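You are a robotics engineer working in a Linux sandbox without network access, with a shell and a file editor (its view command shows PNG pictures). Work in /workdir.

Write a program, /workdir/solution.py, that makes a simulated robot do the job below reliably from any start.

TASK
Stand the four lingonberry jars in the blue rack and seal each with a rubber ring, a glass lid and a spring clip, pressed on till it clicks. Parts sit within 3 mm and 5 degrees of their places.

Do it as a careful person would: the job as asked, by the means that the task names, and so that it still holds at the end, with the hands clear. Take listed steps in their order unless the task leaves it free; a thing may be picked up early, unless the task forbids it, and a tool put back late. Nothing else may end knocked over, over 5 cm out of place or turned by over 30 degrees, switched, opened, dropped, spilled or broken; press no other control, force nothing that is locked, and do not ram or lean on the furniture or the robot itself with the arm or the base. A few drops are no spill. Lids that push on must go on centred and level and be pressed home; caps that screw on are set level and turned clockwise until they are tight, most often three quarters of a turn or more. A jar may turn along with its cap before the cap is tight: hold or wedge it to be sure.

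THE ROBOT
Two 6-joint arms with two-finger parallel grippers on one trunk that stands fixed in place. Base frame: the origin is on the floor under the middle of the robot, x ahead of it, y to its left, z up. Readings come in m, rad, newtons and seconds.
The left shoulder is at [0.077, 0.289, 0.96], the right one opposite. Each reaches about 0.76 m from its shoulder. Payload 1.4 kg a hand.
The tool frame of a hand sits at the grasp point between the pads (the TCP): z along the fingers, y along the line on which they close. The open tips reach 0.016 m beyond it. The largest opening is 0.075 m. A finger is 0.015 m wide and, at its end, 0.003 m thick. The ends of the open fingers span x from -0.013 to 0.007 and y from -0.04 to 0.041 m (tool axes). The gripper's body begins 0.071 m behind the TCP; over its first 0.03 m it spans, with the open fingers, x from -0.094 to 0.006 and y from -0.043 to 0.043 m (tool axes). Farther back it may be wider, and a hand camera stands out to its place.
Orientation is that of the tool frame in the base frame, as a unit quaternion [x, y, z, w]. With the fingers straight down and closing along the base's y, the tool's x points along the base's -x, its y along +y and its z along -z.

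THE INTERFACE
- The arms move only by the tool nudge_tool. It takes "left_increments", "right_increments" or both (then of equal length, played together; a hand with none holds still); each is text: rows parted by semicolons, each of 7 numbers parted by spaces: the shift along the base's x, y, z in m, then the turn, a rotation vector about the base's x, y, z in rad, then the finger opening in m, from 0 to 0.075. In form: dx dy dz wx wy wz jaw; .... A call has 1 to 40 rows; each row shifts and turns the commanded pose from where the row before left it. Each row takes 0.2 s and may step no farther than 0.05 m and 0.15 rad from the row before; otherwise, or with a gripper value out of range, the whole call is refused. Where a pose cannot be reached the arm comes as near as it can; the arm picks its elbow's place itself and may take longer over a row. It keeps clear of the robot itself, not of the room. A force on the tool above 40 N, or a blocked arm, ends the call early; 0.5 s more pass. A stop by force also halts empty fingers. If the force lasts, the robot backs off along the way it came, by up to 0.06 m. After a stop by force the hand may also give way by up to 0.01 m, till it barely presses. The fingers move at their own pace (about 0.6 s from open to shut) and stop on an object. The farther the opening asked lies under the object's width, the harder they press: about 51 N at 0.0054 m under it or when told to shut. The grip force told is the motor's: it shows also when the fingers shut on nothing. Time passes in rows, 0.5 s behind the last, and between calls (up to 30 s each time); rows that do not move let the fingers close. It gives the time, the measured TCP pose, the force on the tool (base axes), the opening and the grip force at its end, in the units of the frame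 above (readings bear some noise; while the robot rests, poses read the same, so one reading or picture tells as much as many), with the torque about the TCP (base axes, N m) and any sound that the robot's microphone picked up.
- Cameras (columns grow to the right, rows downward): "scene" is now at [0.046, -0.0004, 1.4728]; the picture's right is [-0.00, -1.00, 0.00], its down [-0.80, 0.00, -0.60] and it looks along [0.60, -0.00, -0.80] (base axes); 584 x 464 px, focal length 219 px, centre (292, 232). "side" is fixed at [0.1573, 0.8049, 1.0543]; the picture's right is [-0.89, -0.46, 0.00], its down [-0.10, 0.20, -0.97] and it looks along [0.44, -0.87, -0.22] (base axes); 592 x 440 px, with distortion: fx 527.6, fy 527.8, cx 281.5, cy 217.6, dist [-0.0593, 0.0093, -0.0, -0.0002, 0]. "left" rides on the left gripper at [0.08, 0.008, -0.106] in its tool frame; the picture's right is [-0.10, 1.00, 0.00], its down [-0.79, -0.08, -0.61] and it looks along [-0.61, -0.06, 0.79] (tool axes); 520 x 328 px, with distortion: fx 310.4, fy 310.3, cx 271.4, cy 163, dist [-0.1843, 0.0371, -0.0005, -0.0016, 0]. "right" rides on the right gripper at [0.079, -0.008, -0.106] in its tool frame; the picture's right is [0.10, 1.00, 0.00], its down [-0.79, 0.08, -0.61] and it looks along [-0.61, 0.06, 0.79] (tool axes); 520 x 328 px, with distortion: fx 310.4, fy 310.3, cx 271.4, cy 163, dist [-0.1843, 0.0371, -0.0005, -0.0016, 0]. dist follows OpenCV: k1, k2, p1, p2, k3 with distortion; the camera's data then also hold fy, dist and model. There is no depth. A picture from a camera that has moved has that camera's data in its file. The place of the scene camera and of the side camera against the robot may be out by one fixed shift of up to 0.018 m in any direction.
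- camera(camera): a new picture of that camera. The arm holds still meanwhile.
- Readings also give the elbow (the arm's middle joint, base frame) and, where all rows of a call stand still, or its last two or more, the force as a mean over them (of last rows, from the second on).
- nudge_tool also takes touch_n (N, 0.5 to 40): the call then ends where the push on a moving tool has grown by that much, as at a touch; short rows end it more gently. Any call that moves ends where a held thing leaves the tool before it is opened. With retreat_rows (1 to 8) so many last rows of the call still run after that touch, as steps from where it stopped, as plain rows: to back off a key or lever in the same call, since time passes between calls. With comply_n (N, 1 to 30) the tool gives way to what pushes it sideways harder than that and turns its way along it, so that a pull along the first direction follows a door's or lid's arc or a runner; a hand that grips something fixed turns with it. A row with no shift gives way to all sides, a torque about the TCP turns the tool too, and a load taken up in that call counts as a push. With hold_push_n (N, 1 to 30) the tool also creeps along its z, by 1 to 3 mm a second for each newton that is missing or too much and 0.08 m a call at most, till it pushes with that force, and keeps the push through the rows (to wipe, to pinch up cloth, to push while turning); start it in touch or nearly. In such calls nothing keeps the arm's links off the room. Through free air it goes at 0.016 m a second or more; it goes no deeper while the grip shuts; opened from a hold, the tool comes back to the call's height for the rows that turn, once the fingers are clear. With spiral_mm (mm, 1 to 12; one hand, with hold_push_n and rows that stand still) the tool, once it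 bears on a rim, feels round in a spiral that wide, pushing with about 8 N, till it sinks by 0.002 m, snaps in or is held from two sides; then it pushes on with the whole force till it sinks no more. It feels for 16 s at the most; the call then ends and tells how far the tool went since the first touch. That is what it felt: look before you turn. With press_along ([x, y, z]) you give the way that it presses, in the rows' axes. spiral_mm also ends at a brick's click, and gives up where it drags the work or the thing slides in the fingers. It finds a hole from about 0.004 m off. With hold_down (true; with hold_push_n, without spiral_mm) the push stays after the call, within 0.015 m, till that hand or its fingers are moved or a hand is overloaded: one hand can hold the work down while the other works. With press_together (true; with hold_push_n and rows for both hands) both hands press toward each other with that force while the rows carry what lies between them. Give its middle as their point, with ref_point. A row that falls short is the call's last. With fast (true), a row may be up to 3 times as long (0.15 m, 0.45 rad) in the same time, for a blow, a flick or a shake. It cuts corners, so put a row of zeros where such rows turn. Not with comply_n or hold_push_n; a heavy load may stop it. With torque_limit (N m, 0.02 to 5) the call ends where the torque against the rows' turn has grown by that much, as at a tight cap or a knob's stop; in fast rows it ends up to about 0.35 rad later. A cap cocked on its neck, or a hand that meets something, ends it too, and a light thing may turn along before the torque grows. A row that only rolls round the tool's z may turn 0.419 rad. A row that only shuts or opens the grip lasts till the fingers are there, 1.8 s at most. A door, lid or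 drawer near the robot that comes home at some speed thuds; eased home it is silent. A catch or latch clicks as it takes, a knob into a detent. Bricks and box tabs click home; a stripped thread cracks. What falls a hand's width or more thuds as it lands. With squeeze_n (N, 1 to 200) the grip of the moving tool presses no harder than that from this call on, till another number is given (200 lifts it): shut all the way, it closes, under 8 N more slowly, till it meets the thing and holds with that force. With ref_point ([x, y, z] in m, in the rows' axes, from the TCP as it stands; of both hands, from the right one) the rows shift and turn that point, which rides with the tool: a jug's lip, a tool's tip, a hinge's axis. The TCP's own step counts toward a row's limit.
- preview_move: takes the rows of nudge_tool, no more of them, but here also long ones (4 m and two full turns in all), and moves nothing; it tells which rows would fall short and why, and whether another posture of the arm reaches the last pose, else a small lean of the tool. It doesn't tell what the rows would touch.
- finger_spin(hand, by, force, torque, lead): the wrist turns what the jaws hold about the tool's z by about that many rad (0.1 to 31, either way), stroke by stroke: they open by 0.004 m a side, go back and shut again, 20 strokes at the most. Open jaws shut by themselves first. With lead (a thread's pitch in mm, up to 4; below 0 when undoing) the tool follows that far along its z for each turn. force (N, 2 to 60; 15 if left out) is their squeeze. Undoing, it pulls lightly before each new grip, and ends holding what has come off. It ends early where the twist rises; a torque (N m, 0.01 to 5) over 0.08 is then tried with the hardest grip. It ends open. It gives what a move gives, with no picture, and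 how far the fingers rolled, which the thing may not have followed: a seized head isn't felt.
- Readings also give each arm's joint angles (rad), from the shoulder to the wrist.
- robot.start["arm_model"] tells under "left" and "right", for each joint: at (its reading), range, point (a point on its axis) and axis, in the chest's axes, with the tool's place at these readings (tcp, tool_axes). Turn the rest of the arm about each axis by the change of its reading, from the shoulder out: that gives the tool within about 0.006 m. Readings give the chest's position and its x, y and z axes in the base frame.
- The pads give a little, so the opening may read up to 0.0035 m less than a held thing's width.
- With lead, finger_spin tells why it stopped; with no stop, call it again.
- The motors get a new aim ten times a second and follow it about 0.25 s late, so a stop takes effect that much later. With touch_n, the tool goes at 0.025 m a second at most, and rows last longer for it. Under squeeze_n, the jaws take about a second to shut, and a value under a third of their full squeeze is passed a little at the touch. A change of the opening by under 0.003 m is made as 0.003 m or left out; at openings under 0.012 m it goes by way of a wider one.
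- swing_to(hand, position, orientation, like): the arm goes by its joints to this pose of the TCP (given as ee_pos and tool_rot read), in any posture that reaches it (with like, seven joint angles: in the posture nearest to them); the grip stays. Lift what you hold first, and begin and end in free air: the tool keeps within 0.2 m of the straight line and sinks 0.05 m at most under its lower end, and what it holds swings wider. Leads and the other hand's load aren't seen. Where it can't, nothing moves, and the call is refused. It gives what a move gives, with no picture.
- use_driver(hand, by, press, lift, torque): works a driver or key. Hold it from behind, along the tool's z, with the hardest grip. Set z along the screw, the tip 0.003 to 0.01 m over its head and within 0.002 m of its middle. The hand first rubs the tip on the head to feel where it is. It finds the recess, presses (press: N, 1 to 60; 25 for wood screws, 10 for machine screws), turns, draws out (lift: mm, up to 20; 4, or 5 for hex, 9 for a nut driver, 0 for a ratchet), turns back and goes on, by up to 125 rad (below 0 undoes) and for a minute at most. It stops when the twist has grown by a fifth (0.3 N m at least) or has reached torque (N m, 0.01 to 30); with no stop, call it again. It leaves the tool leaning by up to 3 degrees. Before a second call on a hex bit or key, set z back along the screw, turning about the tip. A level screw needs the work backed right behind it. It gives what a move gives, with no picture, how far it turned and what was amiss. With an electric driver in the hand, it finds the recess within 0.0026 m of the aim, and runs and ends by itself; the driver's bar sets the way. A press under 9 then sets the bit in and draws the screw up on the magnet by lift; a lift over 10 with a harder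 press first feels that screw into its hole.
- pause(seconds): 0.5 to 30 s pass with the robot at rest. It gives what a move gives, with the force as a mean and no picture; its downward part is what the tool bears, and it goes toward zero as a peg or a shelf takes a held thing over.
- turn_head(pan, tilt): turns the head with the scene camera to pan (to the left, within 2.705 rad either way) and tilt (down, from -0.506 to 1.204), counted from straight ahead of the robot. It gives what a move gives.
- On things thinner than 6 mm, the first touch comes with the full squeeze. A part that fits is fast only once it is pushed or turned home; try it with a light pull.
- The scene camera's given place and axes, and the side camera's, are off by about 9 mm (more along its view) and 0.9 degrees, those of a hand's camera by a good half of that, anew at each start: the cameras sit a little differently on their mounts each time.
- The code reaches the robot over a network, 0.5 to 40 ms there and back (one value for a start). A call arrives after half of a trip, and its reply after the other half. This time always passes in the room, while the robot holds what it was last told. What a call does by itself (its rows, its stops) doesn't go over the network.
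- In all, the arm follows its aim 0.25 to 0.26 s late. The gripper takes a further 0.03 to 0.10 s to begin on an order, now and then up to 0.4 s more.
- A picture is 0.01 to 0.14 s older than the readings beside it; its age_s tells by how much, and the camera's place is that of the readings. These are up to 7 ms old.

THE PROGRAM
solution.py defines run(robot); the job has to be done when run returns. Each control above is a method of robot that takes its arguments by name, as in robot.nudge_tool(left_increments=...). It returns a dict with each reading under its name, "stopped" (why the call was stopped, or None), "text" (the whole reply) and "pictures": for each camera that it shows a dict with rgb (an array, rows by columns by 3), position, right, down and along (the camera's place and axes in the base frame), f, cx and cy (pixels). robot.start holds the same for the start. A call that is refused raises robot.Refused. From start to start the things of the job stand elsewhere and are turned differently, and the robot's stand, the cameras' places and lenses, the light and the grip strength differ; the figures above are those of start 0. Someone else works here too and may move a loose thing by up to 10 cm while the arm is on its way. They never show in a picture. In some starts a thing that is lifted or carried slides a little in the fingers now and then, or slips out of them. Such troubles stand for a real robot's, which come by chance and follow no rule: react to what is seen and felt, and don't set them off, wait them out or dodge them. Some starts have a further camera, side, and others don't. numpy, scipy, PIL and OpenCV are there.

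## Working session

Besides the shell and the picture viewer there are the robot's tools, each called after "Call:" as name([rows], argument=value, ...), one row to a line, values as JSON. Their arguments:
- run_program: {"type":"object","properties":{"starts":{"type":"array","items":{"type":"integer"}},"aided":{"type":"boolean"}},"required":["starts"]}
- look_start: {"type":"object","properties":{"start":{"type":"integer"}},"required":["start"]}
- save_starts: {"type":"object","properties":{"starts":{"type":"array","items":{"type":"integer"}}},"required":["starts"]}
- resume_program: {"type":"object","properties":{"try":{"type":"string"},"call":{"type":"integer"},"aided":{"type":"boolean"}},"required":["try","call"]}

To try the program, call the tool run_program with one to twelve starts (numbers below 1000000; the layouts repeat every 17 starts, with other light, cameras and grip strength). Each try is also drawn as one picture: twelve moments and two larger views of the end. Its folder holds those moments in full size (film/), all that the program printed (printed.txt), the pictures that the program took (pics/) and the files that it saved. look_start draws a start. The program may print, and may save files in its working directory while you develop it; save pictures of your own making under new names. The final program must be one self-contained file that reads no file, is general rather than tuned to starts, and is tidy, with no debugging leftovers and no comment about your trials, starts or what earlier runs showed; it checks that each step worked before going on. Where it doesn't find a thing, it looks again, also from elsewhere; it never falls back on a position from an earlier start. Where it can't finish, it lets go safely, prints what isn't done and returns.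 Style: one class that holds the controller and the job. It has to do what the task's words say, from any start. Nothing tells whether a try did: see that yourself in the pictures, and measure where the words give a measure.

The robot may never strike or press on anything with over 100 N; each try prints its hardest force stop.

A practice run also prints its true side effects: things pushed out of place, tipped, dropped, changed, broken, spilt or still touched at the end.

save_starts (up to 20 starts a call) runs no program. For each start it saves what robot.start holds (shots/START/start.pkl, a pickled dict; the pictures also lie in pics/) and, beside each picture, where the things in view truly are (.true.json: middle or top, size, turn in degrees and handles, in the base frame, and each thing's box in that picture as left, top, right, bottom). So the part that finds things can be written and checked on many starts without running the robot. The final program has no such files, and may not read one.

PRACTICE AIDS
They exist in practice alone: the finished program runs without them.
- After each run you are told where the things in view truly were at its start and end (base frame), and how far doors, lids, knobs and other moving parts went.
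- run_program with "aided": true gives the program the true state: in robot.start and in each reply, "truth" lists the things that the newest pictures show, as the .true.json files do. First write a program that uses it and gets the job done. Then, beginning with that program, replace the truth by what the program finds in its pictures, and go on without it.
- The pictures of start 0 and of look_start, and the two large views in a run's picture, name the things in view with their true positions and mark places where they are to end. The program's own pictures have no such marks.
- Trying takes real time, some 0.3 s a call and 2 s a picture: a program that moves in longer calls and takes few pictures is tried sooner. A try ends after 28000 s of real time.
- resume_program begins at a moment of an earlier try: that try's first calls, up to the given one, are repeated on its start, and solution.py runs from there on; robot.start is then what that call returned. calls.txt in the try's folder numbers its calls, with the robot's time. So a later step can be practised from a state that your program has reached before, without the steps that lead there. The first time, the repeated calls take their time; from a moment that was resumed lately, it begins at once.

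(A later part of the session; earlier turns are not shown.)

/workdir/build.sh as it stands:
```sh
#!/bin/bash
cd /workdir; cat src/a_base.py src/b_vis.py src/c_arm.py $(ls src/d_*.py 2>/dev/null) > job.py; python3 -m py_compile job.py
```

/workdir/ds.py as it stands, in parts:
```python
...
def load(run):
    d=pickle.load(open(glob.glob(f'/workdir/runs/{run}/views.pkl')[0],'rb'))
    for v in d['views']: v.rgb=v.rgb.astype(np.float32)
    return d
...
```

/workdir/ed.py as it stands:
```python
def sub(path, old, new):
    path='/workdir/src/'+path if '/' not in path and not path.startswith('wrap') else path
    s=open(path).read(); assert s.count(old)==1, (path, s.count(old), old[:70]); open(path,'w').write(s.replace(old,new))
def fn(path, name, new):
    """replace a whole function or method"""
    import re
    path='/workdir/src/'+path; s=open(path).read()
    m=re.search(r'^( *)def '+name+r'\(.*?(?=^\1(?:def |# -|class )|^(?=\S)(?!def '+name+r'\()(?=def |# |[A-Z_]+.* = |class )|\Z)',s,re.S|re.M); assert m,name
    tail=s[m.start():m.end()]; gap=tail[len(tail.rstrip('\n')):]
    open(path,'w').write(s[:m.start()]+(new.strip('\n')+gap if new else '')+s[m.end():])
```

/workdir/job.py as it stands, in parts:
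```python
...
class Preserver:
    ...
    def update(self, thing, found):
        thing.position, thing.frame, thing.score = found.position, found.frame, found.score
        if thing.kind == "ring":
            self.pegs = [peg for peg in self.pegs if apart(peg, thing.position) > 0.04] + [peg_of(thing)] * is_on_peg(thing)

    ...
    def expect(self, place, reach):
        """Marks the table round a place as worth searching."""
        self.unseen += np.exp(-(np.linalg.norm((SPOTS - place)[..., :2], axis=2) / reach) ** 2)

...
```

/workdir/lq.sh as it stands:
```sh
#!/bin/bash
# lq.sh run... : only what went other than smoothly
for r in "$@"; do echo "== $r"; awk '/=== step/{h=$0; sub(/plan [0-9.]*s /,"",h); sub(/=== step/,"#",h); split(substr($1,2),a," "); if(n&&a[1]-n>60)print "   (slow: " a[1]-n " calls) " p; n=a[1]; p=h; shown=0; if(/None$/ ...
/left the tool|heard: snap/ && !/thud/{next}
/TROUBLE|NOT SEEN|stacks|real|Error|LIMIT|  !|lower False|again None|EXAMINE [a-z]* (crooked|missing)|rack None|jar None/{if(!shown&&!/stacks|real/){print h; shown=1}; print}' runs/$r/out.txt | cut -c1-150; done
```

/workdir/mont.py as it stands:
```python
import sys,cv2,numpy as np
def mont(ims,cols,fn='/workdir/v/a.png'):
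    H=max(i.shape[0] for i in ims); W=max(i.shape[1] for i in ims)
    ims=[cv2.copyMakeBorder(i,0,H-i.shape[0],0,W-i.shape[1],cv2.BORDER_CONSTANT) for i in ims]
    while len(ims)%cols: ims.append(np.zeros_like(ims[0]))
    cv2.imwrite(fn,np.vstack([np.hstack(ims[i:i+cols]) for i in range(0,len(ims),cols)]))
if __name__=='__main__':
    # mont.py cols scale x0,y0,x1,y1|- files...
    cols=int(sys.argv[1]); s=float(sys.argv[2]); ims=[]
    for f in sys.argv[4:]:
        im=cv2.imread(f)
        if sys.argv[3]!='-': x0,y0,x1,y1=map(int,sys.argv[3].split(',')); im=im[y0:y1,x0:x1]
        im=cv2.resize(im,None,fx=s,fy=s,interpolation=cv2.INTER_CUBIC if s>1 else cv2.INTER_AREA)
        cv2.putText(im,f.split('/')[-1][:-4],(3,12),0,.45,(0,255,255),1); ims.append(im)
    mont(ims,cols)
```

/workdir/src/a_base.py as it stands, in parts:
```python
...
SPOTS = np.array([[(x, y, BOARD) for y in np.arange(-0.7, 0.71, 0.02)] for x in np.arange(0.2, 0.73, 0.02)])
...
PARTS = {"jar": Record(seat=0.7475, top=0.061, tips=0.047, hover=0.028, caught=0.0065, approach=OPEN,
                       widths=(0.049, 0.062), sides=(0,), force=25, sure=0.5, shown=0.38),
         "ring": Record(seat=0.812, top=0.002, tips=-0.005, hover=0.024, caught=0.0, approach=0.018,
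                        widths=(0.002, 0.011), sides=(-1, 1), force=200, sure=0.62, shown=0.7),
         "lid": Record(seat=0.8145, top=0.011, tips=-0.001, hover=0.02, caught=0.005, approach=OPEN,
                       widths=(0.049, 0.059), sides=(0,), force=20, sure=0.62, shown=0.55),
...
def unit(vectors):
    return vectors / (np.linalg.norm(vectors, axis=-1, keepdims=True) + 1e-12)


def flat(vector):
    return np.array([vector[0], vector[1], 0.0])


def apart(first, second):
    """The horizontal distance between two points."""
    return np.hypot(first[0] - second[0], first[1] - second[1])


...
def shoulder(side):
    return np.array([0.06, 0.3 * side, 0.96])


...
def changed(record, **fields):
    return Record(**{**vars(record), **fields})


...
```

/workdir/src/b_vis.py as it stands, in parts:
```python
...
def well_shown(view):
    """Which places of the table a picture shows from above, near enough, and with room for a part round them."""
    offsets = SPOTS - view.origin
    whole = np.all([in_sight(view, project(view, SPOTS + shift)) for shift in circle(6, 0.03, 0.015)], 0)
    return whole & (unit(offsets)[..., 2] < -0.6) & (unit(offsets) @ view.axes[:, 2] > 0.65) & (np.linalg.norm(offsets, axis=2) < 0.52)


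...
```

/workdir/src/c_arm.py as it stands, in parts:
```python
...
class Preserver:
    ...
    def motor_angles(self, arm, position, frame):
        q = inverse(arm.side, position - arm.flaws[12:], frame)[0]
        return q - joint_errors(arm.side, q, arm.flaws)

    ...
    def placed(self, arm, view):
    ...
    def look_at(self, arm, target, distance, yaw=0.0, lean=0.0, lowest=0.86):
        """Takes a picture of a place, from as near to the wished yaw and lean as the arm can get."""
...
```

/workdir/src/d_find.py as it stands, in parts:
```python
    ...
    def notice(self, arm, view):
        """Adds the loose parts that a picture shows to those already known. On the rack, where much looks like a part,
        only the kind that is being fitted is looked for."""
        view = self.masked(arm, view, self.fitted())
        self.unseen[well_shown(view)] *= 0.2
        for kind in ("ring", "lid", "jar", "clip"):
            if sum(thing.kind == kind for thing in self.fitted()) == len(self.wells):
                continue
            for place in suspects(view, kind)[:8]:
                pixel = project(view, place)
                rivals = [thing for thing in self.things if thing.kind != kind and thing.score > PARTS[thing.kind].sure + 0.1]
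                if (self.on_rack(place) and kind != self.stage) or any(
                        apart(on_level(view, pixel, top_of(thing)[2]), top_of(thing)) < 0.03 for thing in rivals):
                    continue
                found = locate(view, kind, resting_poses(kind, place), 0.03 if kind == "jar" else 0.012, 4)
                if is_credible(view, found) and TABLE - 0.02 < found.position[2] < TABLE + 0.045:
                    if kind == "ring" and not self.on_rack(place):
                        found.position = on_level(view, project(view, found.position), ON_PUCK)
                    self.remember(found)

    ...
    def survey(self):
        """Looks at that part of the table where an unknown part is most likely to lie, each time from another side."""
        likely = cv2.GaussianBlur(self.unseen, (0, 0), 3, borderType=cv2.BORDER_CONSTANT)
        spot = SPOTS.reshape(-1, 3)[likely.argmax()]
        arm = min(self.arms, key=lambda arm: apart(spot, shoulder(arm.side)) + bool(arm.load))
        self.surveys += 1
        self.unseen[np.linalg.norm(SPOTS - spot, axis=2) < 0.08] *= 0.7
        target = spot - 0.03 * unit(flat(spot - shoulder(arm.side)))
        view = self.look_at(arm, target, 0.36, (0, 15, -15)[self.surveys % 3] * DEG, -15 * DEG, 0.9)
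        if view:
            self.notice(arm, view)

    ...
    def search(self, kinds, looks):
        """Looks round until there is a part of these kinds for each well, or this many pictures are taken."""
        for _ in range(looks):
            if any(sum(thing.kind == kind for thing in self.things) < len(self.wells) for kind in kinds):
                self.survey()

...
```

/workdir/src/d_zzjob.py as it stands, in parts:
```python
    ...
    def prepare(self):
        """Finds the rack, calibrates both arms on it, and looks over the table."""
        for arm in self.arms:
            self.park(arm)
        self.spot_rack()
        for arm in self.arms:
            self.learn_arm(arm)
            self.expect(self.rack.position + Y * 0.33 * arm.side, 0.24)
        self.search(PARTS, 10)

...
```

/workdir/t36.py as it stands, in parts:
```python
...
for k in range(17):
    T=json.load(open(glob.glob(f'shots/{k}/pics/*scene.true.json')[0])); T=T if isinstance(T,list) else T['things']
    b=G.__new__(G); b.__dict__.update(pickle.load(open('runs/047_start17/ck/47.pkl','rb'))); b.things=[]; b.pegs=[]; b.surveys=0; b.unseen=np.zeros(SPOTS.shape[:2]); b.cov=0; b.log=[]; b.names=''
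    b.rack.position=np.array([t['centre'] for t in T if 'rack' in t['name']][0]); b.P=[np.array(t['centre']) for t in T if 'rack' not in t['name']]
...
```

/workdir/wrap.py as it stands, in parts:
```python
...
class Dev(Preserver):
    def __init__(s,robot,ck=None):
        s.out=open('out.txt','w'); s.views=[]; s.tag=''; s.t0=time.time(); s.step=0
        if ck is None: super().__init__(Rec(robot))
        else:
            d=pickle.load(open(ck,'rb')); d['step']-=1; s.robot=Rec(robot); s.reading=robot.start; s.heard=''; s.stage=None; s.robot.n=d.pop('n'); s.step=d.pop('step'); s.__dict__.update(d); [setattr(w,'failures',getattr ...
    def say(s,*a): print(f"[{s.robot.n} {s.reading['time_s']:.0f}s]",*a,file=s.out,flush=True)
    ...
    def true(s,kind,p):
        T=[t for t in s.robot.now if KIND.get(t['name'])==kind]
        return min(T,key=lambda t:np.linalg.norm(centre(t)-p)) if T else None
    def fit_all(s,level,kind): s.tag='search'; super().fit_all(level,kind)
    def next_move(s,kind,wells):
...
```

```bash
cd /workdir && cat > t37.py <<'E'
from ds import *
import json,glob
class G(Preserver):
    def travel(s,arm,p,f): arm.aim=(p,f); return True
    def grip(s,*a): pass
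    def make_way(s,a): pass
    def picture(s,arm): return s.placed(arm,changed(arm.blank,joints=s.motor_angles(arm,*arm.aim),opening=OPEN))
    def survey(s):
        sig,disc,back,dist,lean=s.par
        likely=cv2.GaussianBlur(s.unseen,(0,0),sig,borderType=cv2.BORDER_CONSTANT); spot=SPOTS.reshape(-1,3)[likely.argmax()]
        arm=min(s.arms,key=lambda arm:apart(spot,shoulder(arm.side))); s.surveys+=1
        s.unseen[np.linalg.norm(SPOTS-spot,axis=2)<.08]*=.7
        target=spot-back*unit(flat(spot-shoulder(arm.side))); target[0]=max(target[0],.25)
        v=s.look_at(arm,target,dist,(0,15,-15)[s.surveys%3]*DEG,lean*DEG,.9)
        w=well_shown(v) if v else np.zeros(SPOTS.shape[:2],bool); s.unseen[w]*=disc
        s.log.append([bool(w.ravel()[np.argmin(np.linalg.norm((SPOTS-p)[...,:2],axis=2))]) for p in s.P])
for par,reach in eval(sys.argv[1]):
  N=[]
  for k in range(17):
    T=json.load(open(glob.glob(f'shots/{k}/pics/*scene.true.json')[0])); T=T if isinstance(T,list) else T['things']
    b=G.__new__(G); b.__dict__.update(pickle.load(open('runs/047_start17/ck/47.pkl','rb'))); b.things=[]; b.pegs=[]; b.surveys=0; b.unseen=np.zeros(SPOTS.shape[:2]); b.log=[]; b.par=par
    b.rack.position=np.array([t['centre'] for t in T if 'rack' in t['name']][0]); b.P=[np.array(t['centre']) for t in T if 'rack' not in t['name']]
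    for a in b.arms: b.expect(b.rack.position+Y*.33*a.side,reach)
    for i in range(20):
        b.survey()
        if np.any(b.log,0).all(): break
    N.append(i+1)
  print(par,reach,np.mean(N).round(1),sorted(N)[-5:],flush=True)
E
python t37.py "[((3,.1,.03,.36,-15),.2),((2,.1,.03,.36,-15),.2),((2,.1,0,.36,-15),.2),((2,.1,0,.4,-15),.2)]" & python t37.py "[((2,.1,.03,.4,-15),.2),((2,.05,0.0,.4,-20),.2),((1.5,.1,0,.38,-15),.22),((2,.1,.06,.4,-15),.2)]"; wait
```

```text
(3, 0.1, 0.03, 0.36, -15) 0.2 8.9 [11, 11, 12, 13, 14]
(2, 0.1, 0.03, 0.4, -15) 0.2 11.9 [12, 15, 18, 18, 20]
(2, 0.1, 0.03, 0.36, -15) 0.2 8.2 [9, 9, 10, 11, 13]
(2, 0.05, 0.0, 0.4, -20) 0.2 8.9 [10, 12, 12, 14, 15]
(2, 0.1, 0, 0.36, -15) 0.2 9.0 [11, 11, 11, 11, 13]
(1.5, 0.1, 0, 0.38, -15) 0.22 8.5 [9, 9, 11, 14, 15]
(2, 0.1, 0, 0.4, -15) 0.2 9.0 [10, 12, 12, 14, 15]
(2, 0.1, 0.06, 0.4, -15) 0.2 10.5 [12, 16, 16, 17, 17]
```

```bash
cd /workdir && python - <<'E'
from ed import *
sub('d_find.py','cv2.GaussianBlur(self.unseen, (0, 0), 3,','cv2.GaussianBlur(self.unseen, (0, 0), 2,')
sub('d_find.py','self.unseen[well_shown(view)] *= 0.2','self.unseen[well_shown(view)] *= 0.1')
sub('d_find.py','''        target = spot - 0.03 * unit(flat(spot - shoulder(arm.side)))
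''','''        target = np.maximum(spot - 0.03 * unit(flat(spot - shoulder(arm.side))), (0.25, -1, 0))
''')
sub('d_zzjob.py','Y * 0.33 * arm.side, 0.24)','Y * 0.33 * arm.side, 0.2)')
sub('d_zzjob.py','self.search(PARTS, 10)','self.search(PARTS, 12)')
sub('wrap.py',"s.heard=''; s.stage=None;","s.heard=''; s.stage=None; s.unseen=np.zeros(SPOTS.shape[:2]); s.surveys=0;")
sub('wrap.py',"    def fit_all(s,level,kind):","""    def survey(s):
        t=s.tag; s.tag='search'; super().survey(); s.tag=t; s.say(' survey',{k:sum(t.kind==k for t in s.things) for k in PARTS})
    def fit_all(s,level,kind):""")
E
./build.sh; python -c "import job"; grep -n "survey\|search" src/*.py | grep -v '"""'
```

```text
src/a_base.py:40:# The table within the arms' reach, as a grid of places to be searched.
src/c_arm.py:16:        self.surveys = 0
src/d_find.py:70:        self.search([thing.kind], 3)
src/d_find.py:72:    def survey(self):
src/d_find.py:77:        self.surveys += 1
src/d_find.py:80:        view = self.look_at(arm, target, 0.36, (0, 15, -15)[self.surveys % 3] * DEG, -15 * DEG, 0.9)
src/d_find.py:92:    def search(self, kinds, looks):
src/d_find.py:96:                self.survey()
src/d_zzjob.py:91:        self.search(PARTS, 12)
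src/d_zzjob.py:95:        self.stage, searches = kind, 2
src/d_zzjob.py:100:            self.search([kind], 4 * (len(wells) == len(self.wells)))
src/d_zzjob.py:104:            elif searches:
src/d_zzjob.py:105:                searches -= 1
src/d_zzjob.py:110:                self.search([kind], 16)
```

Call:
run_program(starts=[22,24,26,11,12,30], aided=true)

```text
start 22: the program ran to its end; ended at 1249 s after 747 calls; force stops 0; side effects: none; picture: runs/048_start22/film.png
truly, at the start (base frame, m): preserving rack middle [0.268, -0.004, 0.759], turned -93.0 degrees; lingonberry jar middle [0.49, 0.381, 0.781], turned 136.0 degrees; rubber ring middle [0.421, 0.188, 0.767], turned -90.0 degrees; glass lid middle [0.448, 0.28, 0.756], turned -141.0 degrees; lingonberry jar middle [0.526, -0.393, 0.768], turned -97.0 degrees; rubber ring middle [0.41, -0.2, 0.767], turned -90.0 degrees; glass lid middle [0.365, -0.308, 0.756], turned 81.0 degrees; lingonberry jar middle [0.285, 0.372, 0.786], turned -179.0 degrees; rubber ring middle [0.251, 0.186, 0.767], turned -90.0 degrees; glass lid middle [0.367, 0.393, 0.756], turned -101.0 degrees; lingonberry jar middle [0.279, -0.441, 0.786], turned 178.0 degrees; rubber ring middle [0.24, -0.2, 0.767], turned -90.0 degrees; glass lid middle [0.371, -0.417, 0.756], turned 93.0 degrees; spring clip middle [0.343, 0.187, 0.772], turned -90.0 degrees; spring clip middle [0.331, -0.197, 0.772], turned -65.0 degrees; spring clip middle [0.252, 0.269, 0.772], turned 68.0 degrees
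truly, at the end (base frame, m): preserving rack middle [0.268, -0.004, 0.759], turned -93.0 degrees; lingonberry jar middle [0.321, 0.044, 0.784], turned 12.0 degrees; rubber ring middle [0.222, 0.048, 0.813], turned -142.0 degrees; glass lid middle [0.322, 0.044, 0.821], turned 177.0 degrees; lingonberry jar middle [0.317, -0.056, 0.784], turned -39.0 degrees; rubber ring middle [0.216, -0.05, 0.813], turned -4.0 degrees; glass lid middle [0.317, -0.056, 0.821], turned 127.0 degrees; lingonberry jar middle [0.222, 0.048, 0.784], turned 180.0 degrees; rubber ring middle [0.32, 0.044, 0.813], turned -51.0 degrees; glass lid middle [0.222, 0.047, 0.821], turned 154.0 degrees; lingonberry jar middle [0.216, -0.05, 0.784], turned -133.0 degrees; rubber ring middle [0.317, -0.057, 0.813], turned -92.0 degrees; glass lid middle [0.217, -0.049, 0.821], turned -173.0 degrees; spring clip middle [0.327, 0.041, 0.826], turned -112.0 degrees; spring clip middle [0.321, -0.051, 0.826], turned -42.0 degrees; spring clip middle [0.216, 0.045, 0.826], turned 122.0 degrees

start 24: the program ran to its end; ended at 863 s after 542 calls; force stops 0; side effects: none; picture: runs/048_start24/film.png
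truly, at the start (base frame, m): preserving rack middle [0.443, 0.04, 0.759], turned 80.0 degrees; lingonberry jar middle [0.671, 0.453, 0.768], turned -88.0 degrees; rubber ring middle [0.56, 0.23, 0.767], turned -90.0 degrees; glass lid middle [0.582, 0.334, 0.756], turned -78.0 degrees; lingonberry jar middle [0.655, -0.254, 0.776], turned 142.0 degrees; rubber ring middle [0.56, -0.15, 0.767], turned -90.0 degrees; glass lid middle [0.552, -0.207, 0.756], turned 55.0 degrees; lingonberry jar middle [0.39, 0.43, 0.786], turned -90.0 degrees; rubber ring middle [0.39, 0.23, 0.767], turned -90.0 degrees; glass lid middle [0.48, 0.477, 0.756], turned 147.0 degrees; lingonberry jar middle [0.348, -0.379, 0.786], turned -6.0 degrees; rubber ring middle [0.39, -0.15, 0.767], turned -90.0 degrees; glass lid middle [0.475, -0.35, 0.756], turned -90.0 degrees; spring clip middle [0.482, 0.23, 0.772], turned -90.0 degrees; spring clip middle [0.577, -0.358, 0.772], turned -63.0 degrees; spring clip middle [0.456, 0.34, 0.772], turned 169.0 degrees
truly, at the end (base frame, m): preserving rack middle [0.443, 0.04, 0.759], turned 80.0 degrees; lingonberry jar middle [0.691, 0.449, 0.776], turned -67.0 degrees; rubber ring middle [0.501, 0.079, 0.813], turned -118.0 degrees; glass lid middle [0.583, 0.335, 0.756], turned -78.0 degrees; lingonberry jar middle [0.501, 0.079, 0.784], turned -179.0 degrees; rubber ring middle [0.56, -0.15, 0.767], turned -90.0 degrees; glass lid middle [0.386, -0.002, 0.821], turned 12.0 degrees; lingonberry jar middle [0.386, -0.001, 0.784], turned -152.0 degrees; rubber ring middle [0.386, -0.001, 0.813], turned -118.0 degrees; glass lid middle [0.502, 0.079, 0.821], turned 71.0 degrees; lingonberry jar middle [0.484, -0.018, 0.784], turned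 43.0 degrees; rubber ring middle [0.484, -0.018, 0.813], turned -73.0 degrees; glass lid middle [0.485, -0.017, 0.821], turned -50.0 degrees; spring clip middle [0.508, 0.081, 0.826], turned -79.0 degrees; spring clip middle [0.577, -0.358, 0.772], turned -63.0 degrees; spring clip middle [0.38, -0.005, 0.826], turned 122.0 degrees

start 26: the program ran to its end; ended at 1108 s after 661 calls; force stops 0; side effects: none; picture: runs/048_start26/film.png
truly, at the start (base frame, m): preserving rack middle [0.476, -0.114, 0.759], turned -95.0 degrees; lingonberry jar middle [0.605, 0.291, 0.786], turned 56.0 degrees; rubber ring middle [0.56, 0.07, 0.767], turned -91.0 degrees; glass lid middle [0.616, 0.168, 0.754], turned -19.0 degrees; lingonberry jar middle [0.635, -0.512, 0.781], turned 87.0 degrees; rubber ring middle [0.551, -0.304, 0.767], turned -87.0 degrees; glass lid middle [0.611, -0.396, 0.754], turned -159.0 degrees; lingonberry jar middle [0.351, 0.315, 0.786], turned 25.0 degrees; rubber ring middle [0.39, 0.073, 0.767], turned -91.0 degrees; glass lid middle [0.478, 0.272, 0.756], turned -91.0 degrees; lingonberry jar middle [0.394, -0.514, 0.786], turned -87.0 degrees; rubber ring middle [0.382, -0.314, 0.767], turned -87.0 degrees; glass lid middle [0.479, -0.509, 0.756], turned -87.0 degrees; spring clip middle [0.482, 0.072, 0.772], turned -91.0 degrees; spring clip middle [0.524, -0.404, 0.772], turned -87.0 degrees; spring clip middle [0.44, 0.165, 0.772], turned -102.0 degrees
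truly, at the end (base frame, m): preserving rack middle [0.476, -0.114, 0.759], turned -95.0 degrees; lingonberry jar middle [0.422, -0.16, 0.784], turned 6.0 degrees; rubber ring middle [0.43, -0.058, 0.813], turned -151.0 degrees; glass lid middle [0.531, -0.067, 0.821], turned -42.0 degrees; lingonberry jar middle [0.531, -0.068, 0.784], turned 152.0 degrees; rubber ring middle [0.531, -0.068, 0.813], turned -55.0 degrees; glass lid middle [0.422, -0.16, 0.821], turned -143.0 degrees; lingonberry jar middle [0.43, -0.059, 0.784], turned -18.0 degrees; rubber ring middle [0.52, -0.168, 0.813], turned -97.0 degrees; glass lid middle [0.43, -0.058, 0.821], turned -83.0 degrees; lingonberry jar middle [0.52, -0.168, 0.784], turned -36.0 degrees; rubber ring middle [0.422, -0.16, 0.813], turned -83.0 degrees; glass lid middle [0.52, -0.168, 0.821], turned -43.0 degrees; spring clip middle [0.537, -0.068, 0.826], turned -90.0 degrees; spring clip middle [0.427, -0.156, 0.826], turned -53.0 degrees; spring clip middle [0.436, -0.062, 0.826], turned -125.0 degrees

start 11: the program ran to its end; ended at 1030 s after 627 calls; force stops 0; side effects: none; picture: runs/048_start11/film.png
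truly, at the start (base frame, m): preserving rack middle [0.406, -0.072, 0.759], turned -88.0 degrees; lingonberry jar middle [0.573, 0.343, 0.768], turned 89.0 degrees; rubber ring middle [0.46, 0.13, 0.767], turned -90.0 degrees; glass lid middle [0.462, 0.251, 0.756], turned 0.0 degrees; lingonberry jar middle [0.485, -0.449, 0.786], turned 75.0 degrees; rubber ring middle [0.46, -0.25, 0.767], turned -90.0 degrees; glass lid middle [0.477, -0.365, 0.756], turned 1.0 degrees; lingonberry jar middle [0.246, 0.373, 0.786], turned -53.0 degrees; rubber ring middle [0.29, 0.13, 0.767], turned -90.0 degrees; glass lid middle [0.391, 0.347, 0.756], turned 5.0 degrees; lingonberry jar middle [0.257, -0.434, 0.786], turned 99.0 degrees; rubber ring middle [0.29, -0.25, 0.767], turned -90.0 degrees; glass lid middle [0.381, -0.361, 0.756], turned 88.0 degrees; spring clip middle [0.382, 0.13, 0.772], turned -90.0 degrees; spring clip middle [0.381, -0.247, 0.772], turned -65.0 degrees; spring clip middle [0.276, 0.243, 0.772], turned 106.0 degrees
truly, at the end (base frame, m): preserving rack middle [0.406, -0.072, 0.759], turned -88.0 degrees; lingonberry jar middle [0.456, -0.02, 0.784], turned 59.0 degrees; rubber ring middle [0.354, -0.023, 0.813], turned -104.0 degrees; glass lid middle [0.456, -0.021, 0.821], turned -17.0 degrees; lingonberry jar middle [0.457, -0.12, 0.784], turned 119.0 degrees; rubber ring middle [0.357, -0.122, 0.813], turned -73.0 degrees; glass lid middle [0.358, -0.122, 0.821], turned 41.0 degrees; lingonberry jar middle [0.354, -0.023, 0.784], turned -122.0 degrees; rubber ring middle [0.456, -0.021, 0.813], turned -106.0 degrees; glass lid middle [0.354, -0.024, 0.821], turned -52.0 degrees; lingonberry jar middle [0.357, -0.123, 0.784],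 turned 166.0 degrees; rubber ring middle [0.457, -0.12, 0.813], turned -81.0 degrees; glass lid middle [0.458, -0.119, 0.821], turned 138.0 degrees; spring clip middle [0.462, -0.022, 0.826], turned -101.0 degrees; spring clip middle [0.362, -0.118, 0.826], turned -44.0 degrees; spring clip middle [0.348, -0.026, 0.826], turned 116.0 degrees

start 12: the program ran to its end; ended at 910 s after 564 calls; force stops 0; side effects: none; picture: runs/048_start12/film.png
truly, at the start (base frame, m): preserving rack middle [0.407, -0.065, 0.759], turned -94.0 degrees; lingonberry jar middle [0.46, 0.33, 0.786], turned -90.0 degrees; rubber ring middle [0.46, 0.13, 0.767], turned -90.0 degrees; glass lid middle [0.572, 0.319, 0.746], turned -94.0 degrees; lingonberry jar middle [0.542, -0.425, 0.776], turned 11.0 degrees; rubber ring middle [0.451, -0.254, 0.767], turned -90.0 degrees; glass lid middle [0.506, -0.339, 0.754], turned 29.0 degrees; lingonberry jar middle [0.277, 0.368, 0.786], turned -161.0 degrees; rubber ring middle [0.29, 0.13, 0.767], turned -90.0 degrees; glass lid middle [0.375, 0.33, 0.756], turned -90.0 degrees; lingonberry jar middle [0.262, -0.429, 0.786], turned -97.0 degrees; rubber ring middle [0.281, -0.253, 0.767], turned -90.0 degrees; glass lid middle [0.398, -0.341, 0.756], turned 8.0 degrees; spring clip middle [0.397, 0.218, 0.772], turned -120.0 degrees; spring clip middle [0.372, -0.251, 0.772], turned -65.0 degrees; spring clip middle [0.233, 0.225, 0.77], turned -165.0 degrees
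truly, at the end (base frame, m): preserving rack middle [0.407, -0.066, 0.759], turned -94.0 degrees; lingonberry jar middle [0.461, -0.019, 0.784], turned -131.0 degrees; rubber ring middle [0.362, -0.012, 0.813], turned -114.0 degrees; glass lid middle [0.461, -0.019, 0.821], turned -137.0 degrees; lingonberry jar middle [0.452, -0.12, 0.784], turned 37.0 degrees; rubber ring middle [0.452, -0.12, 0.813], turned -84.0 degrees; glass lid middle [0.453, -0.12, 0.821], turned 45.0 degrees; lingonberry jar middle [0.362, -0.012, 0.784], turned 108.0 degrees; rubber ring middle [0.461, -0.02, 0.813], turned -113.0 degrees; glass lid middle [0.362, -0.012, 0.821], turned -127.0 degrees; lingonberry jar middle [0.353, -0.113, 0.784], turned -25.0 degrees; rubber ring middle [0.354, -0.113, 0.813], turned -121.0 degrees; glass lid middle [0.354, -0.112, 0.821], turned 82.0 degrees; spring clip middle [0.356, -0.119, 0.826], turned -159.0 degrees; spring clip middle [0.457, -0.115, 0.826], turned -49.0 degrees; spring clip middle [0.356, -0.008, 0.826], turned 49.0 degrees

start 30: the program ran to its end; ended at 1161 s after 686 calls; force stops 0; side effects: none; picture: runs/048_start30/film.png
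truly, at the start (base frame, m): preserving rack middle [0.445, -0.052, 0.759], turned -87.0 degrees; lingonberry jar middle [0.51, 0.33, 0.786], turned -90.0 degrees; rubber ring middle [0.51, 0.13, 0.767], turned -90.0 degrees; glass lid middle [0.626, 0.264, 0.746], turned -54.0 degrees; lingonberry jar middle [0.601, -0.464, 0.776], turned 119.0 degrees; rubber ring middle [0.49, -0.256, 0.767], turned -87.0 degrees; glass lid middle [0.547, -0.34, 0.755], turned 77.0 degrees; lingonberry jar middle [0.303, 0.23, 0.786], turned -20.0 degrees; rubber ring middle [0.34, 0.13, 0.767], turned -90.0 degrees; glass lid middle [0.425, 0.33, 0.756], turned -90.0 degrees; lingonberry jar middle [0.289, -0.445, 0.786], turned 11.0 degrees; rubber ring middle [0.32, -0.266, 0.767], turned -87.0 degrees; glass lid middle [0.43, -0.367, 0.756], turned 12.0 degrees; spring clip middle [0.32, 0.373, 0.765], turned -13.0 degrees; spring clip middle [0.411, -0.258, 0.772], turned -62.0 degrees; spring clip middle [0.402, 0.223, 0.772], turned 26.0 degrees
truly, at the end (base frame, m): preserving rack middle [0.445, -0.052, 0.759], turned -87.0 degrees; lingonberry jar middle [0.397, -0.104, 0.784], turned -137.0 degrees; rubber ring middle [0.393, -0.004, 0.813], turned -88.0 degrees; glass lid middle [0.398, -0.105, 0.821], turned -102.0 degrees; lingonberry jar middle [0.493, 0.0, 0.784], turned 172.0 degrees; rubber ring middle [0.397, -0.104, 0.813], turned -56.0 degrees; glass lid middle [0.547, -0.34, 0.755], turned 77.0 degrees; lingonberry jar middle [0.393, -0.004, 0.784], turned -49.0 degrees; rubber ring middle [0.497, -0.1, 0.813], turned -106.0 degrees; glass lid middle [0.394, -0.005, 0.821], turned -154.0 degrees; lingonberry jar middle [0.497, -0.099, 0.784],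 turned 100.0 degrees; rubber ring middle [0.327, -0.274, 0.766], turned -89.0 degrees; glass lid middle [0.498, -0.099, 0.821], turned 62.0 degrees; spring clip middle [0.32, 0.373, 0.765], turned -13.0 degrees; spring clip middle [0.502, -0.094, 0.826], turned -42.0 degrees; spring clip middle [0.394, 0.002, 0.826], turned -4.0 degrees
```

```bash
cd /workdir; ./lq.sh 048_start22 048_start24 048_start26 048_start11 048_start12 048_start30; grep -c survey runs/048*/out.txt
```

```text
== 048_start22
[120 204s] # 3 jar known 2 left [0.48  0.387 0.744] tilt 4.8 cost 0.9 lean 20 yaw -3 side 0
[127 218s]  again None
[127 218s] TROUBLE the jar is not where it was
[129 220s] # 4 jar known 2 left [0.276 0.376 0.751] tilt 4.1 cost 0.6 lean 0 yaw 19 side 0
[143 243s]  rack None
[151 264s]  rack None
[159 284s]  rack None
[163 293s] TROUBLE the place for the jar can't be seen
[169 308s] # 5 jar known 2 left [0.48  0.385 0.75 ] tilt 0.2 cost 1.1 lean 15 yaw 71 side 0
[172 314s]  NOT SEEN [0.48   0.3852 0.7498] tilt 0.2 score 0.45 ([0.49, 0.381, 0.781], 14)
[267 473s] # 8 ring known 3 right [0.247 0.19  0.766] tilt 2.8 cost 0.1 lean 15 yaw 69 side 1
[327 580s]  EXAMINE ring crooked tilt 24.8 0.98 (-0.6 0.2 -0.3) truth (0.817, 9, '(-1.0 0.0)')
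   (slow: 72 calls) [267 473s] # 8 ring known 3 right [0.247 0.19  0.766] tilt 2.8 cost 0.1 lean 15 yaw 69 side 1
[393 681s] # 10 ring known 1 right [ 0.403 -0.21   0.766] tilt 2.6 cost 0.6 lean 5 yaw 60 side -1
[455 783s] TROUBLE the ring doesn't come off its seat
   (slow: 64 calls) [393 681s] # 10 ring known 1 right [ 0.403 -0.21   0.766] tilt 2.6 cost 0.6 lean 5 yaw 60 side -1
   (slow: 80 calls) [457 785s] # 11 ring known 1 right [ 0.41  -0.209  0.765] tilt 0.3 cost 1.0 lean 20 yaw 15 side -1
[734 1234s] # 19 clip known 1 None
[737 1238s] # 20 clip known 1 None
[740 1240s] # 21 clip known 1 None
[740 1240s] # 22 clip known 1 None
[743 1243s] # 23 clip known 1 None
[746 1246s] # 24 clip known 1 None
[746 1246s] # 24 clip known 1 None
[747 1249s] TROUBLE Well 1: not done, it lacks clip
[747 1249s] stacks [3, 4, 4, 4]
[747 1249s] real 1562
== 048_start24
[120 198s] # 4 jar known 1 left [0.645 0.439 0.765] tilt 87.1 cost 5.5 lean 10 yaw 0 side 0
[126 209s]  again None
[126 209s] TROUBLE the jar is not where it was
[128 211s] # 5 jar known 1 left [0.644 0.438 0.77 ] tilt 88.9 cost 4.7 lean 10 yaw 0 side 0
[136 225s]  again None
[140 234s] TROUBLE the jar is not in the hand
[142 236s] # 6 jar known 1 left [0.644 0.437 0.77 ] tilt 89.0 cost 4.6 lean 10 yaw 0 side 0
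[145 239s] TROUBLE there is no good way to take the jar
[147 241s] # 7 jar known 1 None
[150 244s] # 8 jar known 1 None
[153 246s] # 9 jar known 1 None
   (slow: 69 calls) [247 390s] # 12 ring known 2 right [ 0.393 -0.164  0.766] tilt 2.4 cost 0.1 lean 15 yaw 22 side -1
[400 640s] # 16 clip known 4 left [0.484 0.222 0.746] tilt 1.8 cost 0.1 lean 15 yaw -10 side 0
[429 686s]   ! left ['stops so far: 1', 'stopped in row 3 (left hand): the arm was blocked; the commanded pose is now the measured one']
[430 687s]   ! left ['stops so far: 1']
[431 688s]   ! left ['stops so far: 1']
[432 689s]   ! left ['stops so far: 1']
[433 690s]   ! left ['stops so far: 1']
[434 693s]   ! left ['stops so far: 1']
[435 693s]  EXAMINE clip crooked tilt 0.7 0.70 (-1.0 1.0 -0.8) truth (0.827, 0, '(0.0 0.1)')
[435 693s] # 17 clip known 4 left [0.469 0.338 0.747] tilt 2.7 cost 0.0 lean 10 yaw 5 side 0
[436 696s]   ! left ['stops so far: 1']
[437 698s]   ! left ['stops so far: 1']
[439 702s]   ! left ['stops so far: 1']
[441 705s]   ! left ['stops so far: 1']
[442 708s]   ! left ['stops so far: 1']
[443 710s]   ! left ['stops so far: 1']
[444 710s]   ! left ['stops so far: 1']
[445 711s]   ! left ['stops so far: 1']
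[447 715s]   ! left ['stops so far: 1']
[448 717s]   ! left ['stops so far: 1']
[450 719s]   ! left ['stops so far: 1']
[451 721s]   ! left ['stops so far: 1']
[453 724s]   ! left ['stops so far: 1']
[454 726s]   ! left ['stops so far: 1']
[455 729s]   ! left ['stops so far: 1']
[456 730s]   ! left ['stops so far: 1']
[457 732s]   ! left ['stops so far: 1']
[458 733s]   ! left ['stops so far: 1']
[459 734s]   ! left ['stops so far: 1']
[460 735s]   ! left ['stops so far: 1']
[462 737s]   ! left ['stops so far: 1']
[463 738s]   ! left ['stops so far: 1']
[464 739s]   ! left ['stops so far: 1']
[465 740s]   ! left ['stops so far: 1']
[466 743s]   ! left ['stops so far: 1']
[467 743s] # 18 clip known 3 left [0.514 0.067 0.804] tilt 0.7 cost 0.3 lean 15 yaw -57 side 0
[468 745s]   ! left ['stops so far: 1']
[469 748s]   ! left ['stops so far: 1']
[471 751s]   ! left ['stops so far: 1']
[473 754s]   ! left ['stops so far: 1']
[474 758s]   ! left ['stops so far: 1']
[475 759s]   ! left ['stops so far: 1']
[476 760s]   ! left ['stops so far: 1']
[477 761s]   ! left ['stops so far: 1']
[479 763s]   ! left ['stops so far: 1']
[480 765s]   ! left ['stops so far: 1']
[482 766s]   ! left ['stops so far: 1']
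[483 769s]   ! left ['stops so far: 1']
[484 771s]   ! left ['stops so far: 1']
[486 774s]   ! left ['stops so far: 1']
[487 777s]   ! left ['stops so far: 1']
[488 778s]   ! left ['stops so far: 1']
[489 779s]   ! left ['stops so far: 1']
[490 780s]   ! left ['stops so far: 1']
[491 781s]   ! left ['stops so far: 1']
[493 783s]   ! left ['stops so far: 1']
[494 784s]   ! left ['stops so far: 1']
[495 786s]   ! left ['stops so far: 1']
[496 787s]   ! left ['stops so far: 1']
[497 789s]   ! left ['stops so far: 1']
[498 789s] # 19 clip known 2 right [ 0.392 -0.261  0.748] tilt 1.9 cost 0.1 lean 15 yaw 7 side 0
[499 793s]   ! left ['stops so far: 1']
[500 796s]   ! right ['stops so far: 1']
[501 798s]   ! right ['stops so far: 1']
[503 800s]   ! right ['stops so far: 1']
[504 802s]   ! right ['stops so far: 1']
[506 806s]   ! right ['stops so far: 1']
[507 809s]   ! right ['stops so far: 1']
[508 810s]   ! right ['stops so far: 1']
[509 811s]   ! right ['stops so far: 1']
[510 812s]   ! right ['stops so far: 1']
[512 814s]   ! right ['stops so far: 1']
[513 817s]   ! right ['stops so far: 1']
[515 818s]   ! right ['stops so far: 1']
[516 821s]   ! right ['stops so far: 1']
[517 823s]   ! right ['stops so far: 1']
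[518 826s]   ! right ['stops so far: 1']
[520 828s]   ! right ['stops so far: 1']
[521 830s]   ! right ['stops so far: 1']
[522 833s]   ! right ['stops so far: 1']
[523 836s]   ! right ['stops so far: 1']
[524 837s]   ! right ['stops so far: 1']
[525 838s]   ! right ['stops so far: 1']
[526 839s]   ! right ['stops so far: 1']
[527 840s]   ! right ['stops so far: 1']
[529 842s]   ! right ['stops so far: 1']
[530 844s]   ! right ['stops so far: 1']
[531 845s]   ! right ['stops so far: 1']
[532 846s]   ! right ['stops so far: 1']
[533 849s]   ! right ['stops so far: 1']
[534 849s] # 20 jar known 1 None
[534 849s] # 20 jar known 1 None
[535 853s]   ! right ['stops so far: 1']
[536 856s]   ! left ['stops so far: 1']
[537 857s]   ! left ['stops so far: 1']
[538 857s] # 21 jar known 1 None
[538 857s] # 21 jar known 1 None
[539 859s]   ! left ['stops so far: 1']
[540 859s]   ! left ['stops so far: 1']
[541 859s] # 22 jar known 1 None
[541 859s] # 22 jar known 1 None
[542 863s]   ! left ['stops so far: 1']
[542 863s] TROUBLE Well 2: not done, it lacks jar, ring, lid, clip
[542 863s] stacks [4, 0, 4, 4]
[542 863s] real 1121
== 048_start26
[84 142s] # 2 jar known 3 right [ 0.628 -0.538  0.735] tilt 5.5 cost 3.0 lean 40 yaw -23 side 0
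[103 176s]  rack None
[110 188s] # 3 jar known 2 left [0.606 0.275 0.747] tilt 2.8 cost 1.5 lean 30 yaw -3 side 0
[114 197s]  NOT SEEN [0.6057 0.2751 0.7471] tilt 2.8 score 0.77 ([0.605, 0.291, 0.786], 0)
[137 239s]  lower False load off seat (4.8 -5.9 13.5)
[177 308s] # 5 ring known 4 left [0.555 0.058 0.766] tilt 2.5 cost 0.3 lean 15 yaw 4 side -1
[240 408s]  EXAMINE ring crooked tilt 8.9 0.94 (-1.0 1.2 4.2) truth (0.818, 9, '(-1.0 1.0)')
   (slow: 76 calls) [177 308s] # 5 ring known 4 left [0.555 0.058 0.766] tilt 2.5 cost 0.3 lean 15 yaw 4 side -1
[253 434s] # 6 ring known 3 right [ 0.539 -0.323  0.766] tilt 0.8 cost 0.1 lean 15 yaw -3 side -1
[291 495s]  EXAMINE ring crooked tilt 9.9 0.92 (1.4 0.1 4.0) truth (0.818, 10, '(0.0 -2.0)')
[304 517s] # 7 ring known 2 right [0.385 0.064 0.766] tilt 2.0 cost 0.0 lean 10 yaw 48 side -1
[341 576s]  EXAMINE ring crooked tilt 9.8 0.86 (2.1 -2.4 3.6) truth (0.818, 9, '(1.0 0.0)')
[445 749s] # 11 lid known 2 left [0.48  0.255 0.743] tilt 2.4 cost 0.4 lean 20 yaw -6 side 0
[456 771s] TROUBLE the lid is not in the hand
[458 773s] # 12 lid known 2 left [0.612 0.15  0.745] tilt 15.8 cost 3.1 lean 40 yaw -0 side 0
[478 807s]  lower False load off seat (5.0 -2.9 9.1)
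[483 816s]  lower False load off seat (6.8 -5.3 9.1)
[490 828s]  lower False load off seat (4.4 -5.3 6.7)
[661 1108s] stacks [4, 4, 4, 4]
[661 1108s] real 1484
== 048_start11
[51 84s] # 1 jar known 5 right [ 0.475 -0.464  0.743] tilt 3.0 cost 0.3 lean 10 yaw -22 side 0
[71 122s]  lower False load off seat (7.2 2.6 12.2)
   (slow: 85 calls) [161 270s] # 5 ring known 4 left [0.459 0.127 0.766] tilt 2.1 cost 0.0 lean 10 yaw -23 side -1
[246 403s] # 6 ring known 3 right [0.287 0.136 0.766] tilt 0.9 cost 0.0 lean 10 yaw 62 side 1
[288 473s]  EXAMINE ring crooked tilt 8.2 0.96 (4.6 2.7 3.0) truth (0.818, 8, '(1.0 0.0)')
[401 655s] # 10 lid known 3 right [ 0.469 -0.374  0.749] tilt 3.7 cost 0.0 lean 10 yaw -10 side 0
[426 698s]  EXAMINE lid crooked tilt 0.4 0.81 (5.6 5.5 2.8) truth (0.825, 8, '(4.0 3.0)')
[627 1030s] stacks [4, 4, 4, 4]
[627 1030s] real 1359
== 048_start12
[50 79s] # 1 jar known 4 left [0.471 0.308 0.746] tilt 2.1 cost 0.4 lean 15 yaw 1 side 0
[71 120s]  lower False load off seat (8.4 -8.5 13.4)
[235 379s] # 7 ring known 2 right [ 0.265 -0.264  0.766] tilt 3.6 cost 0.3 lean 5 yaw 55 side 1
[272 435s]  EXAMINE ring crooked tilt 7.8 0.95 (3.9 3.0 2.3) truth (0.818, 8, '(1.0 0.0)')
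[355 572s] # 10 lid known 3 left [0.39  0.311 0.739] tilt 5.3 cost 0.1 lean 10 yaw -28 side 0
[376 608s]  lower False load off seat (3.0 -3.2 6.2)
[564 910s] stacks [4, 4, 4, 4]
[564 910s] real 1225
== 048_start30
[50 81s] # 1 jar known 4 left [0.495 0.343 0.745] tilt 2.1 cost 0.4 lean 15 yaw 6 side 0
[53 90s]  NOT SEEN [0.4947 0.3432 0.7445] tilt 2.1 score 0.72 ([0.498, 0.26, 0.786], 0)
[56 93s]  NOT SEEN [0.4947 0.3432 0.7445] tilt 2.1 score 0.72 ([0.498, 0.26, 0.786], 0)
[59 96s] TROUBLE the jar is not where it was
[117 197s] # 4 jar known 2 right [ 0.598 -0.454  0.735] tilt 5.6 cost 1.5 lean 30 yaw -1 side 0
[121 207s]  NOT SEEN [ 0.5981 -0.4536  0.7352] tilt 5.6 score 0.68 ([0.601, -0.464, 0.776], 0)
[174 299s] # 6 ring known 4 right [ 0.309 -0.258  0.766] tilt 2.9 cost 0.0 lean 10 yaw 25 side 1
[191 328s]  NOT SEEN [ 0.3153 -0.2707  0.766 ] tilt 31.0 score 0.86 ([0.327, -0.274, 0.766], 31)
[194 331s]  NOT SEEN [ 0.3153 -0.2707  0.766 ] tilt 31.0 score 0.86 ([0.327, -0.274, 0.766], 31)
[200 340s] TROUBLE the ring is not where it was
[202 344s]   ! right ['right hand out of reach, approached as far as the arm can: row 3 (row 3: joint 4 at its end (1 is at the shoul']
[202 344s] # 7 ring known 4 right [ 0.316 -0.269  0.766] tilt 29.9 cost 0.2 lean 10 yaw 37 side 1
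[205 351s]  NOT SEEN [ 0.3158 -0.2693  0.766 ] tilt 29.9 score 0.96 ([0.327, -0.274, 0.766], 31)
[208 354s]  NOT SEEN [ 0.3158 -0.2693  0.766 ] tilt 29.9 score 0.96 ([0.327, -0.274, 0.766], 31)
[211 356s] TROUBLE the ring is not where it was
[213 361s] # 8 ring known 4 right [ 0.314 -0.271  0.766] tilt 30.4 cost 0.2 lean 10 yaw 36 side 1
[216 367s]  NOT SEEN [ 0.3142 -0.2713  0.766 ] tilt 30.4 score 0.95 ([0.327, -0.274, 0.766], 31)
[219 370s]  NOT SEEN [ 0.3142 -0.2713  0.766 ] tilt 30.4 score 0.95 ([0.327, -0.274, 0.766], 31)
[228 383s] TROUBLE the ring is not where it was
[230 388s]   ! right ['right hand out of reach, approached as far as the arm can: row 2 (row 2: joint 4 at its end (1 is at the shoul']
[244 414s] # 9 ring known 4 right [ 0.317 -0.268  0.766] tilt 30.2 cost 0.2 lean 10 yaw 37 side 1
[249 427s]  again None
[249 427s] TROUBLE the ring is not where it was
[292 495s] # 11 ring known 3 right [ 0.316 -0.269  0.763] tilt 31.1 cost 1.1 lean 10 yaw 67 side 1
[295 502s]  NOT SEEN [ 0.3163 -0.2687  0.7635] tilt 31.1 score 0.95 ([0.327, -0.274, 0.766], 31)
[298 506s]  NOT SEEN [ 0.3163 -0.2687  0.7635] tilt 31.1 score 0.95 ([0.327, -0.274, 0.766], 31)
[304 514s] TROUBLE the ring is not where it was
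[306 519s]   ! right ['right hand out of reach, approached as far as the arm can: row 3 (row 3: joint 4 at its end (1 is at the shoul']
[306 519s] # 12 ring known 3 right [ 0.317 -0.27   0.766] tilt 29.9 cost 0.3 lean 15 yaw 37 side 1
[309 525s]  NOT SEEN [ 0.3174 -0.27    0.766 ] tilt 29.9 score 0.95 ([0.327, -0.274, 0.766], 31)
[312 528s]  NOT SEEN [ 0.3174 -0.27    0.766 ] tilt 29.9 score 0.95 ([0.327, -0.274, 0.766], 31)
[318 536s] TROUBLE the ring is not where it was
[320 540s]   ! right ['right hand out of reach, approached as far as the arm can: row 3 (row 3: joint 4 at its end (1 is at the shoul']
[320 540s] # 13 ring known 3 right [ 0.316 -0.269  0.766] tilt 29.4 cost 0.2 lean 10 yaw 37 side 1
[323 546s]  NOT SEEN [ 0.3156 -0.2686  0.766 ] tilt 29.4 score 0.96 ([0.327, -0.274, 0.766], 31)
[326 549s]  NOT SEEN [ 0.3156 -0.2686  0.766 ] tilt 29.4 score 0.96 ([0.327, -0.274, 0.766], 31)
[329 552s] TROUBLE the ring is not where it was
[331 557s]   ! right ['right hand out of reach, approached as far as the arm can: row 3 (row 3: joint 4 at its end (1 is at the shoul']
[331 557s] # 14 ring known 3 right [ 0.314 -0.271  0.766] tilt 31.2 cost 0.1 lean 10 yaw 37 side 1
[334 562s]  NOT SEEN [ 0.3138 -0.2706  0.766 ] tilt 31.2 score 0.93 ([0.327, -0.274, 0.766], 31)
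[337 565s]  NOT SEEN [ 0.3138 -0.2706  0.766 ] tilt 31.2 score 0.93 ([0.327, -0.274, 0.766], 31)
[343 574s] TROUBLE the ring is not where it was
[345 578s]   ! right ['right hand out of reach, approached as far as the arm can: row 2 (row 2: joint 4 at its end (1 is at the shoul']
[345 578s] # 15 ring known 3 right [ 0.316 -0.269  0.766] tilt 31.1 cost 0.3 lean 15 yaw 37 side 1
[348 584s]  NOT SEEN [ 0.3164 -0.2693  0.766 ] tilt 31.1 score 0.97 ([0.327, -0.274, 0.766], 31)
[351 587s]  NOT SEEN [ 0.3164 -0.2693  0.766 ] tilt 31.1 score 0.97 ([0.327, -0.274, 0.766], 31)
[360 601s] TROUBLE the ring is not where it was
[362 605s] # 16 ring known 3 right [ 0.318 -0.268  0.766] tilt 32.2 cost 0.1 lean 10 yaw 37 side 1
[365 611s]  NOT SEEN [ 0.3181 -0.2684  0.766 ] tilt 32.2 score 0.86 ([0.327, -0.274, 0.766], 31)
[368 614s]  NOT SEEN [ 0.3181 -0.2684  0.766 ] tilt 32.2 score 0.86 ([0.327, -0.274, 0.766], 31)
[371 617s] TROUBLE the ring is not where it was
[373 621s] # 17 ring known 3 right [ 0.315 -0.271  0.766] tilt 30.1 cost 0.1 lean 10 yaw 36 side 1
[376 627s]  NOT SEEN [ 0.3146 -0.2712  0.766 ] tilt 30.1 score 0.95 ([0.327, -0.274, 0.766], 31)
[379 630s]  NOT SEEN [ 0.3146 -0.2712  0.766 ] tilt 30.1 score 0.95 ([0.327, -0.274, 0.766], 31)
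[385 639s] TROUBLE the ring is not where it was
[387 642s]   ! right ['right hand out of reach, approached as far as the arm can: row 2 (row 2: joint 4 at its end (1 is at the shoul']
[387 642s] # 18 ring known 3 right [ 0.316 -0.269  0.766] tilt 29.9 cost 0.1 lean 10 yaw 37 side 1
[390 648s]  NOT SEEN [ 0.3164 -0.2688  0.766 ] tilt 29.9 score 0.95 ([0.327, -0.274, 0.766], 31)
[393 651s]  NOT SEEN [ 0.3164 -0.2688  0.766 ] tilt 29.9 score 0.95 ([0.327, -0.274, 0.766], 31)
[402 664s] TROUBLE the ring is not where it was
[404 669s]   ! right ['right hand out of reach, approached as far as the arm can: row 3 (row 3: joint 4 at its end (1 is at the shoul']
[488 806s] # 21 ring known 0 None
[570 969s] # 23 lid known 4 left [0.609 0.281 0.736] tilt 5.9 cost 1.5 lean 25 yaw -2 side 0
[597 1017s]  jar None
[686 1161s] # 27 clip known 2 right [ 0.319 -0.363  0.748] tilt 1.0 cost 0.0 lean 10 yaw -14 side 0
[686 1161s] LIMIT
[686 1161s] stacks [3, 4, 4, 1]
[686 1161s] real 1452
runs/048_start11/out.txt:6
runs/048_start12/out.txt:6
runs/048_start22/out.txt:9
runs/048_start24/out.txt:4
runs/048_start26/out.txt:8
runs/048_start30/out.txt:49
```

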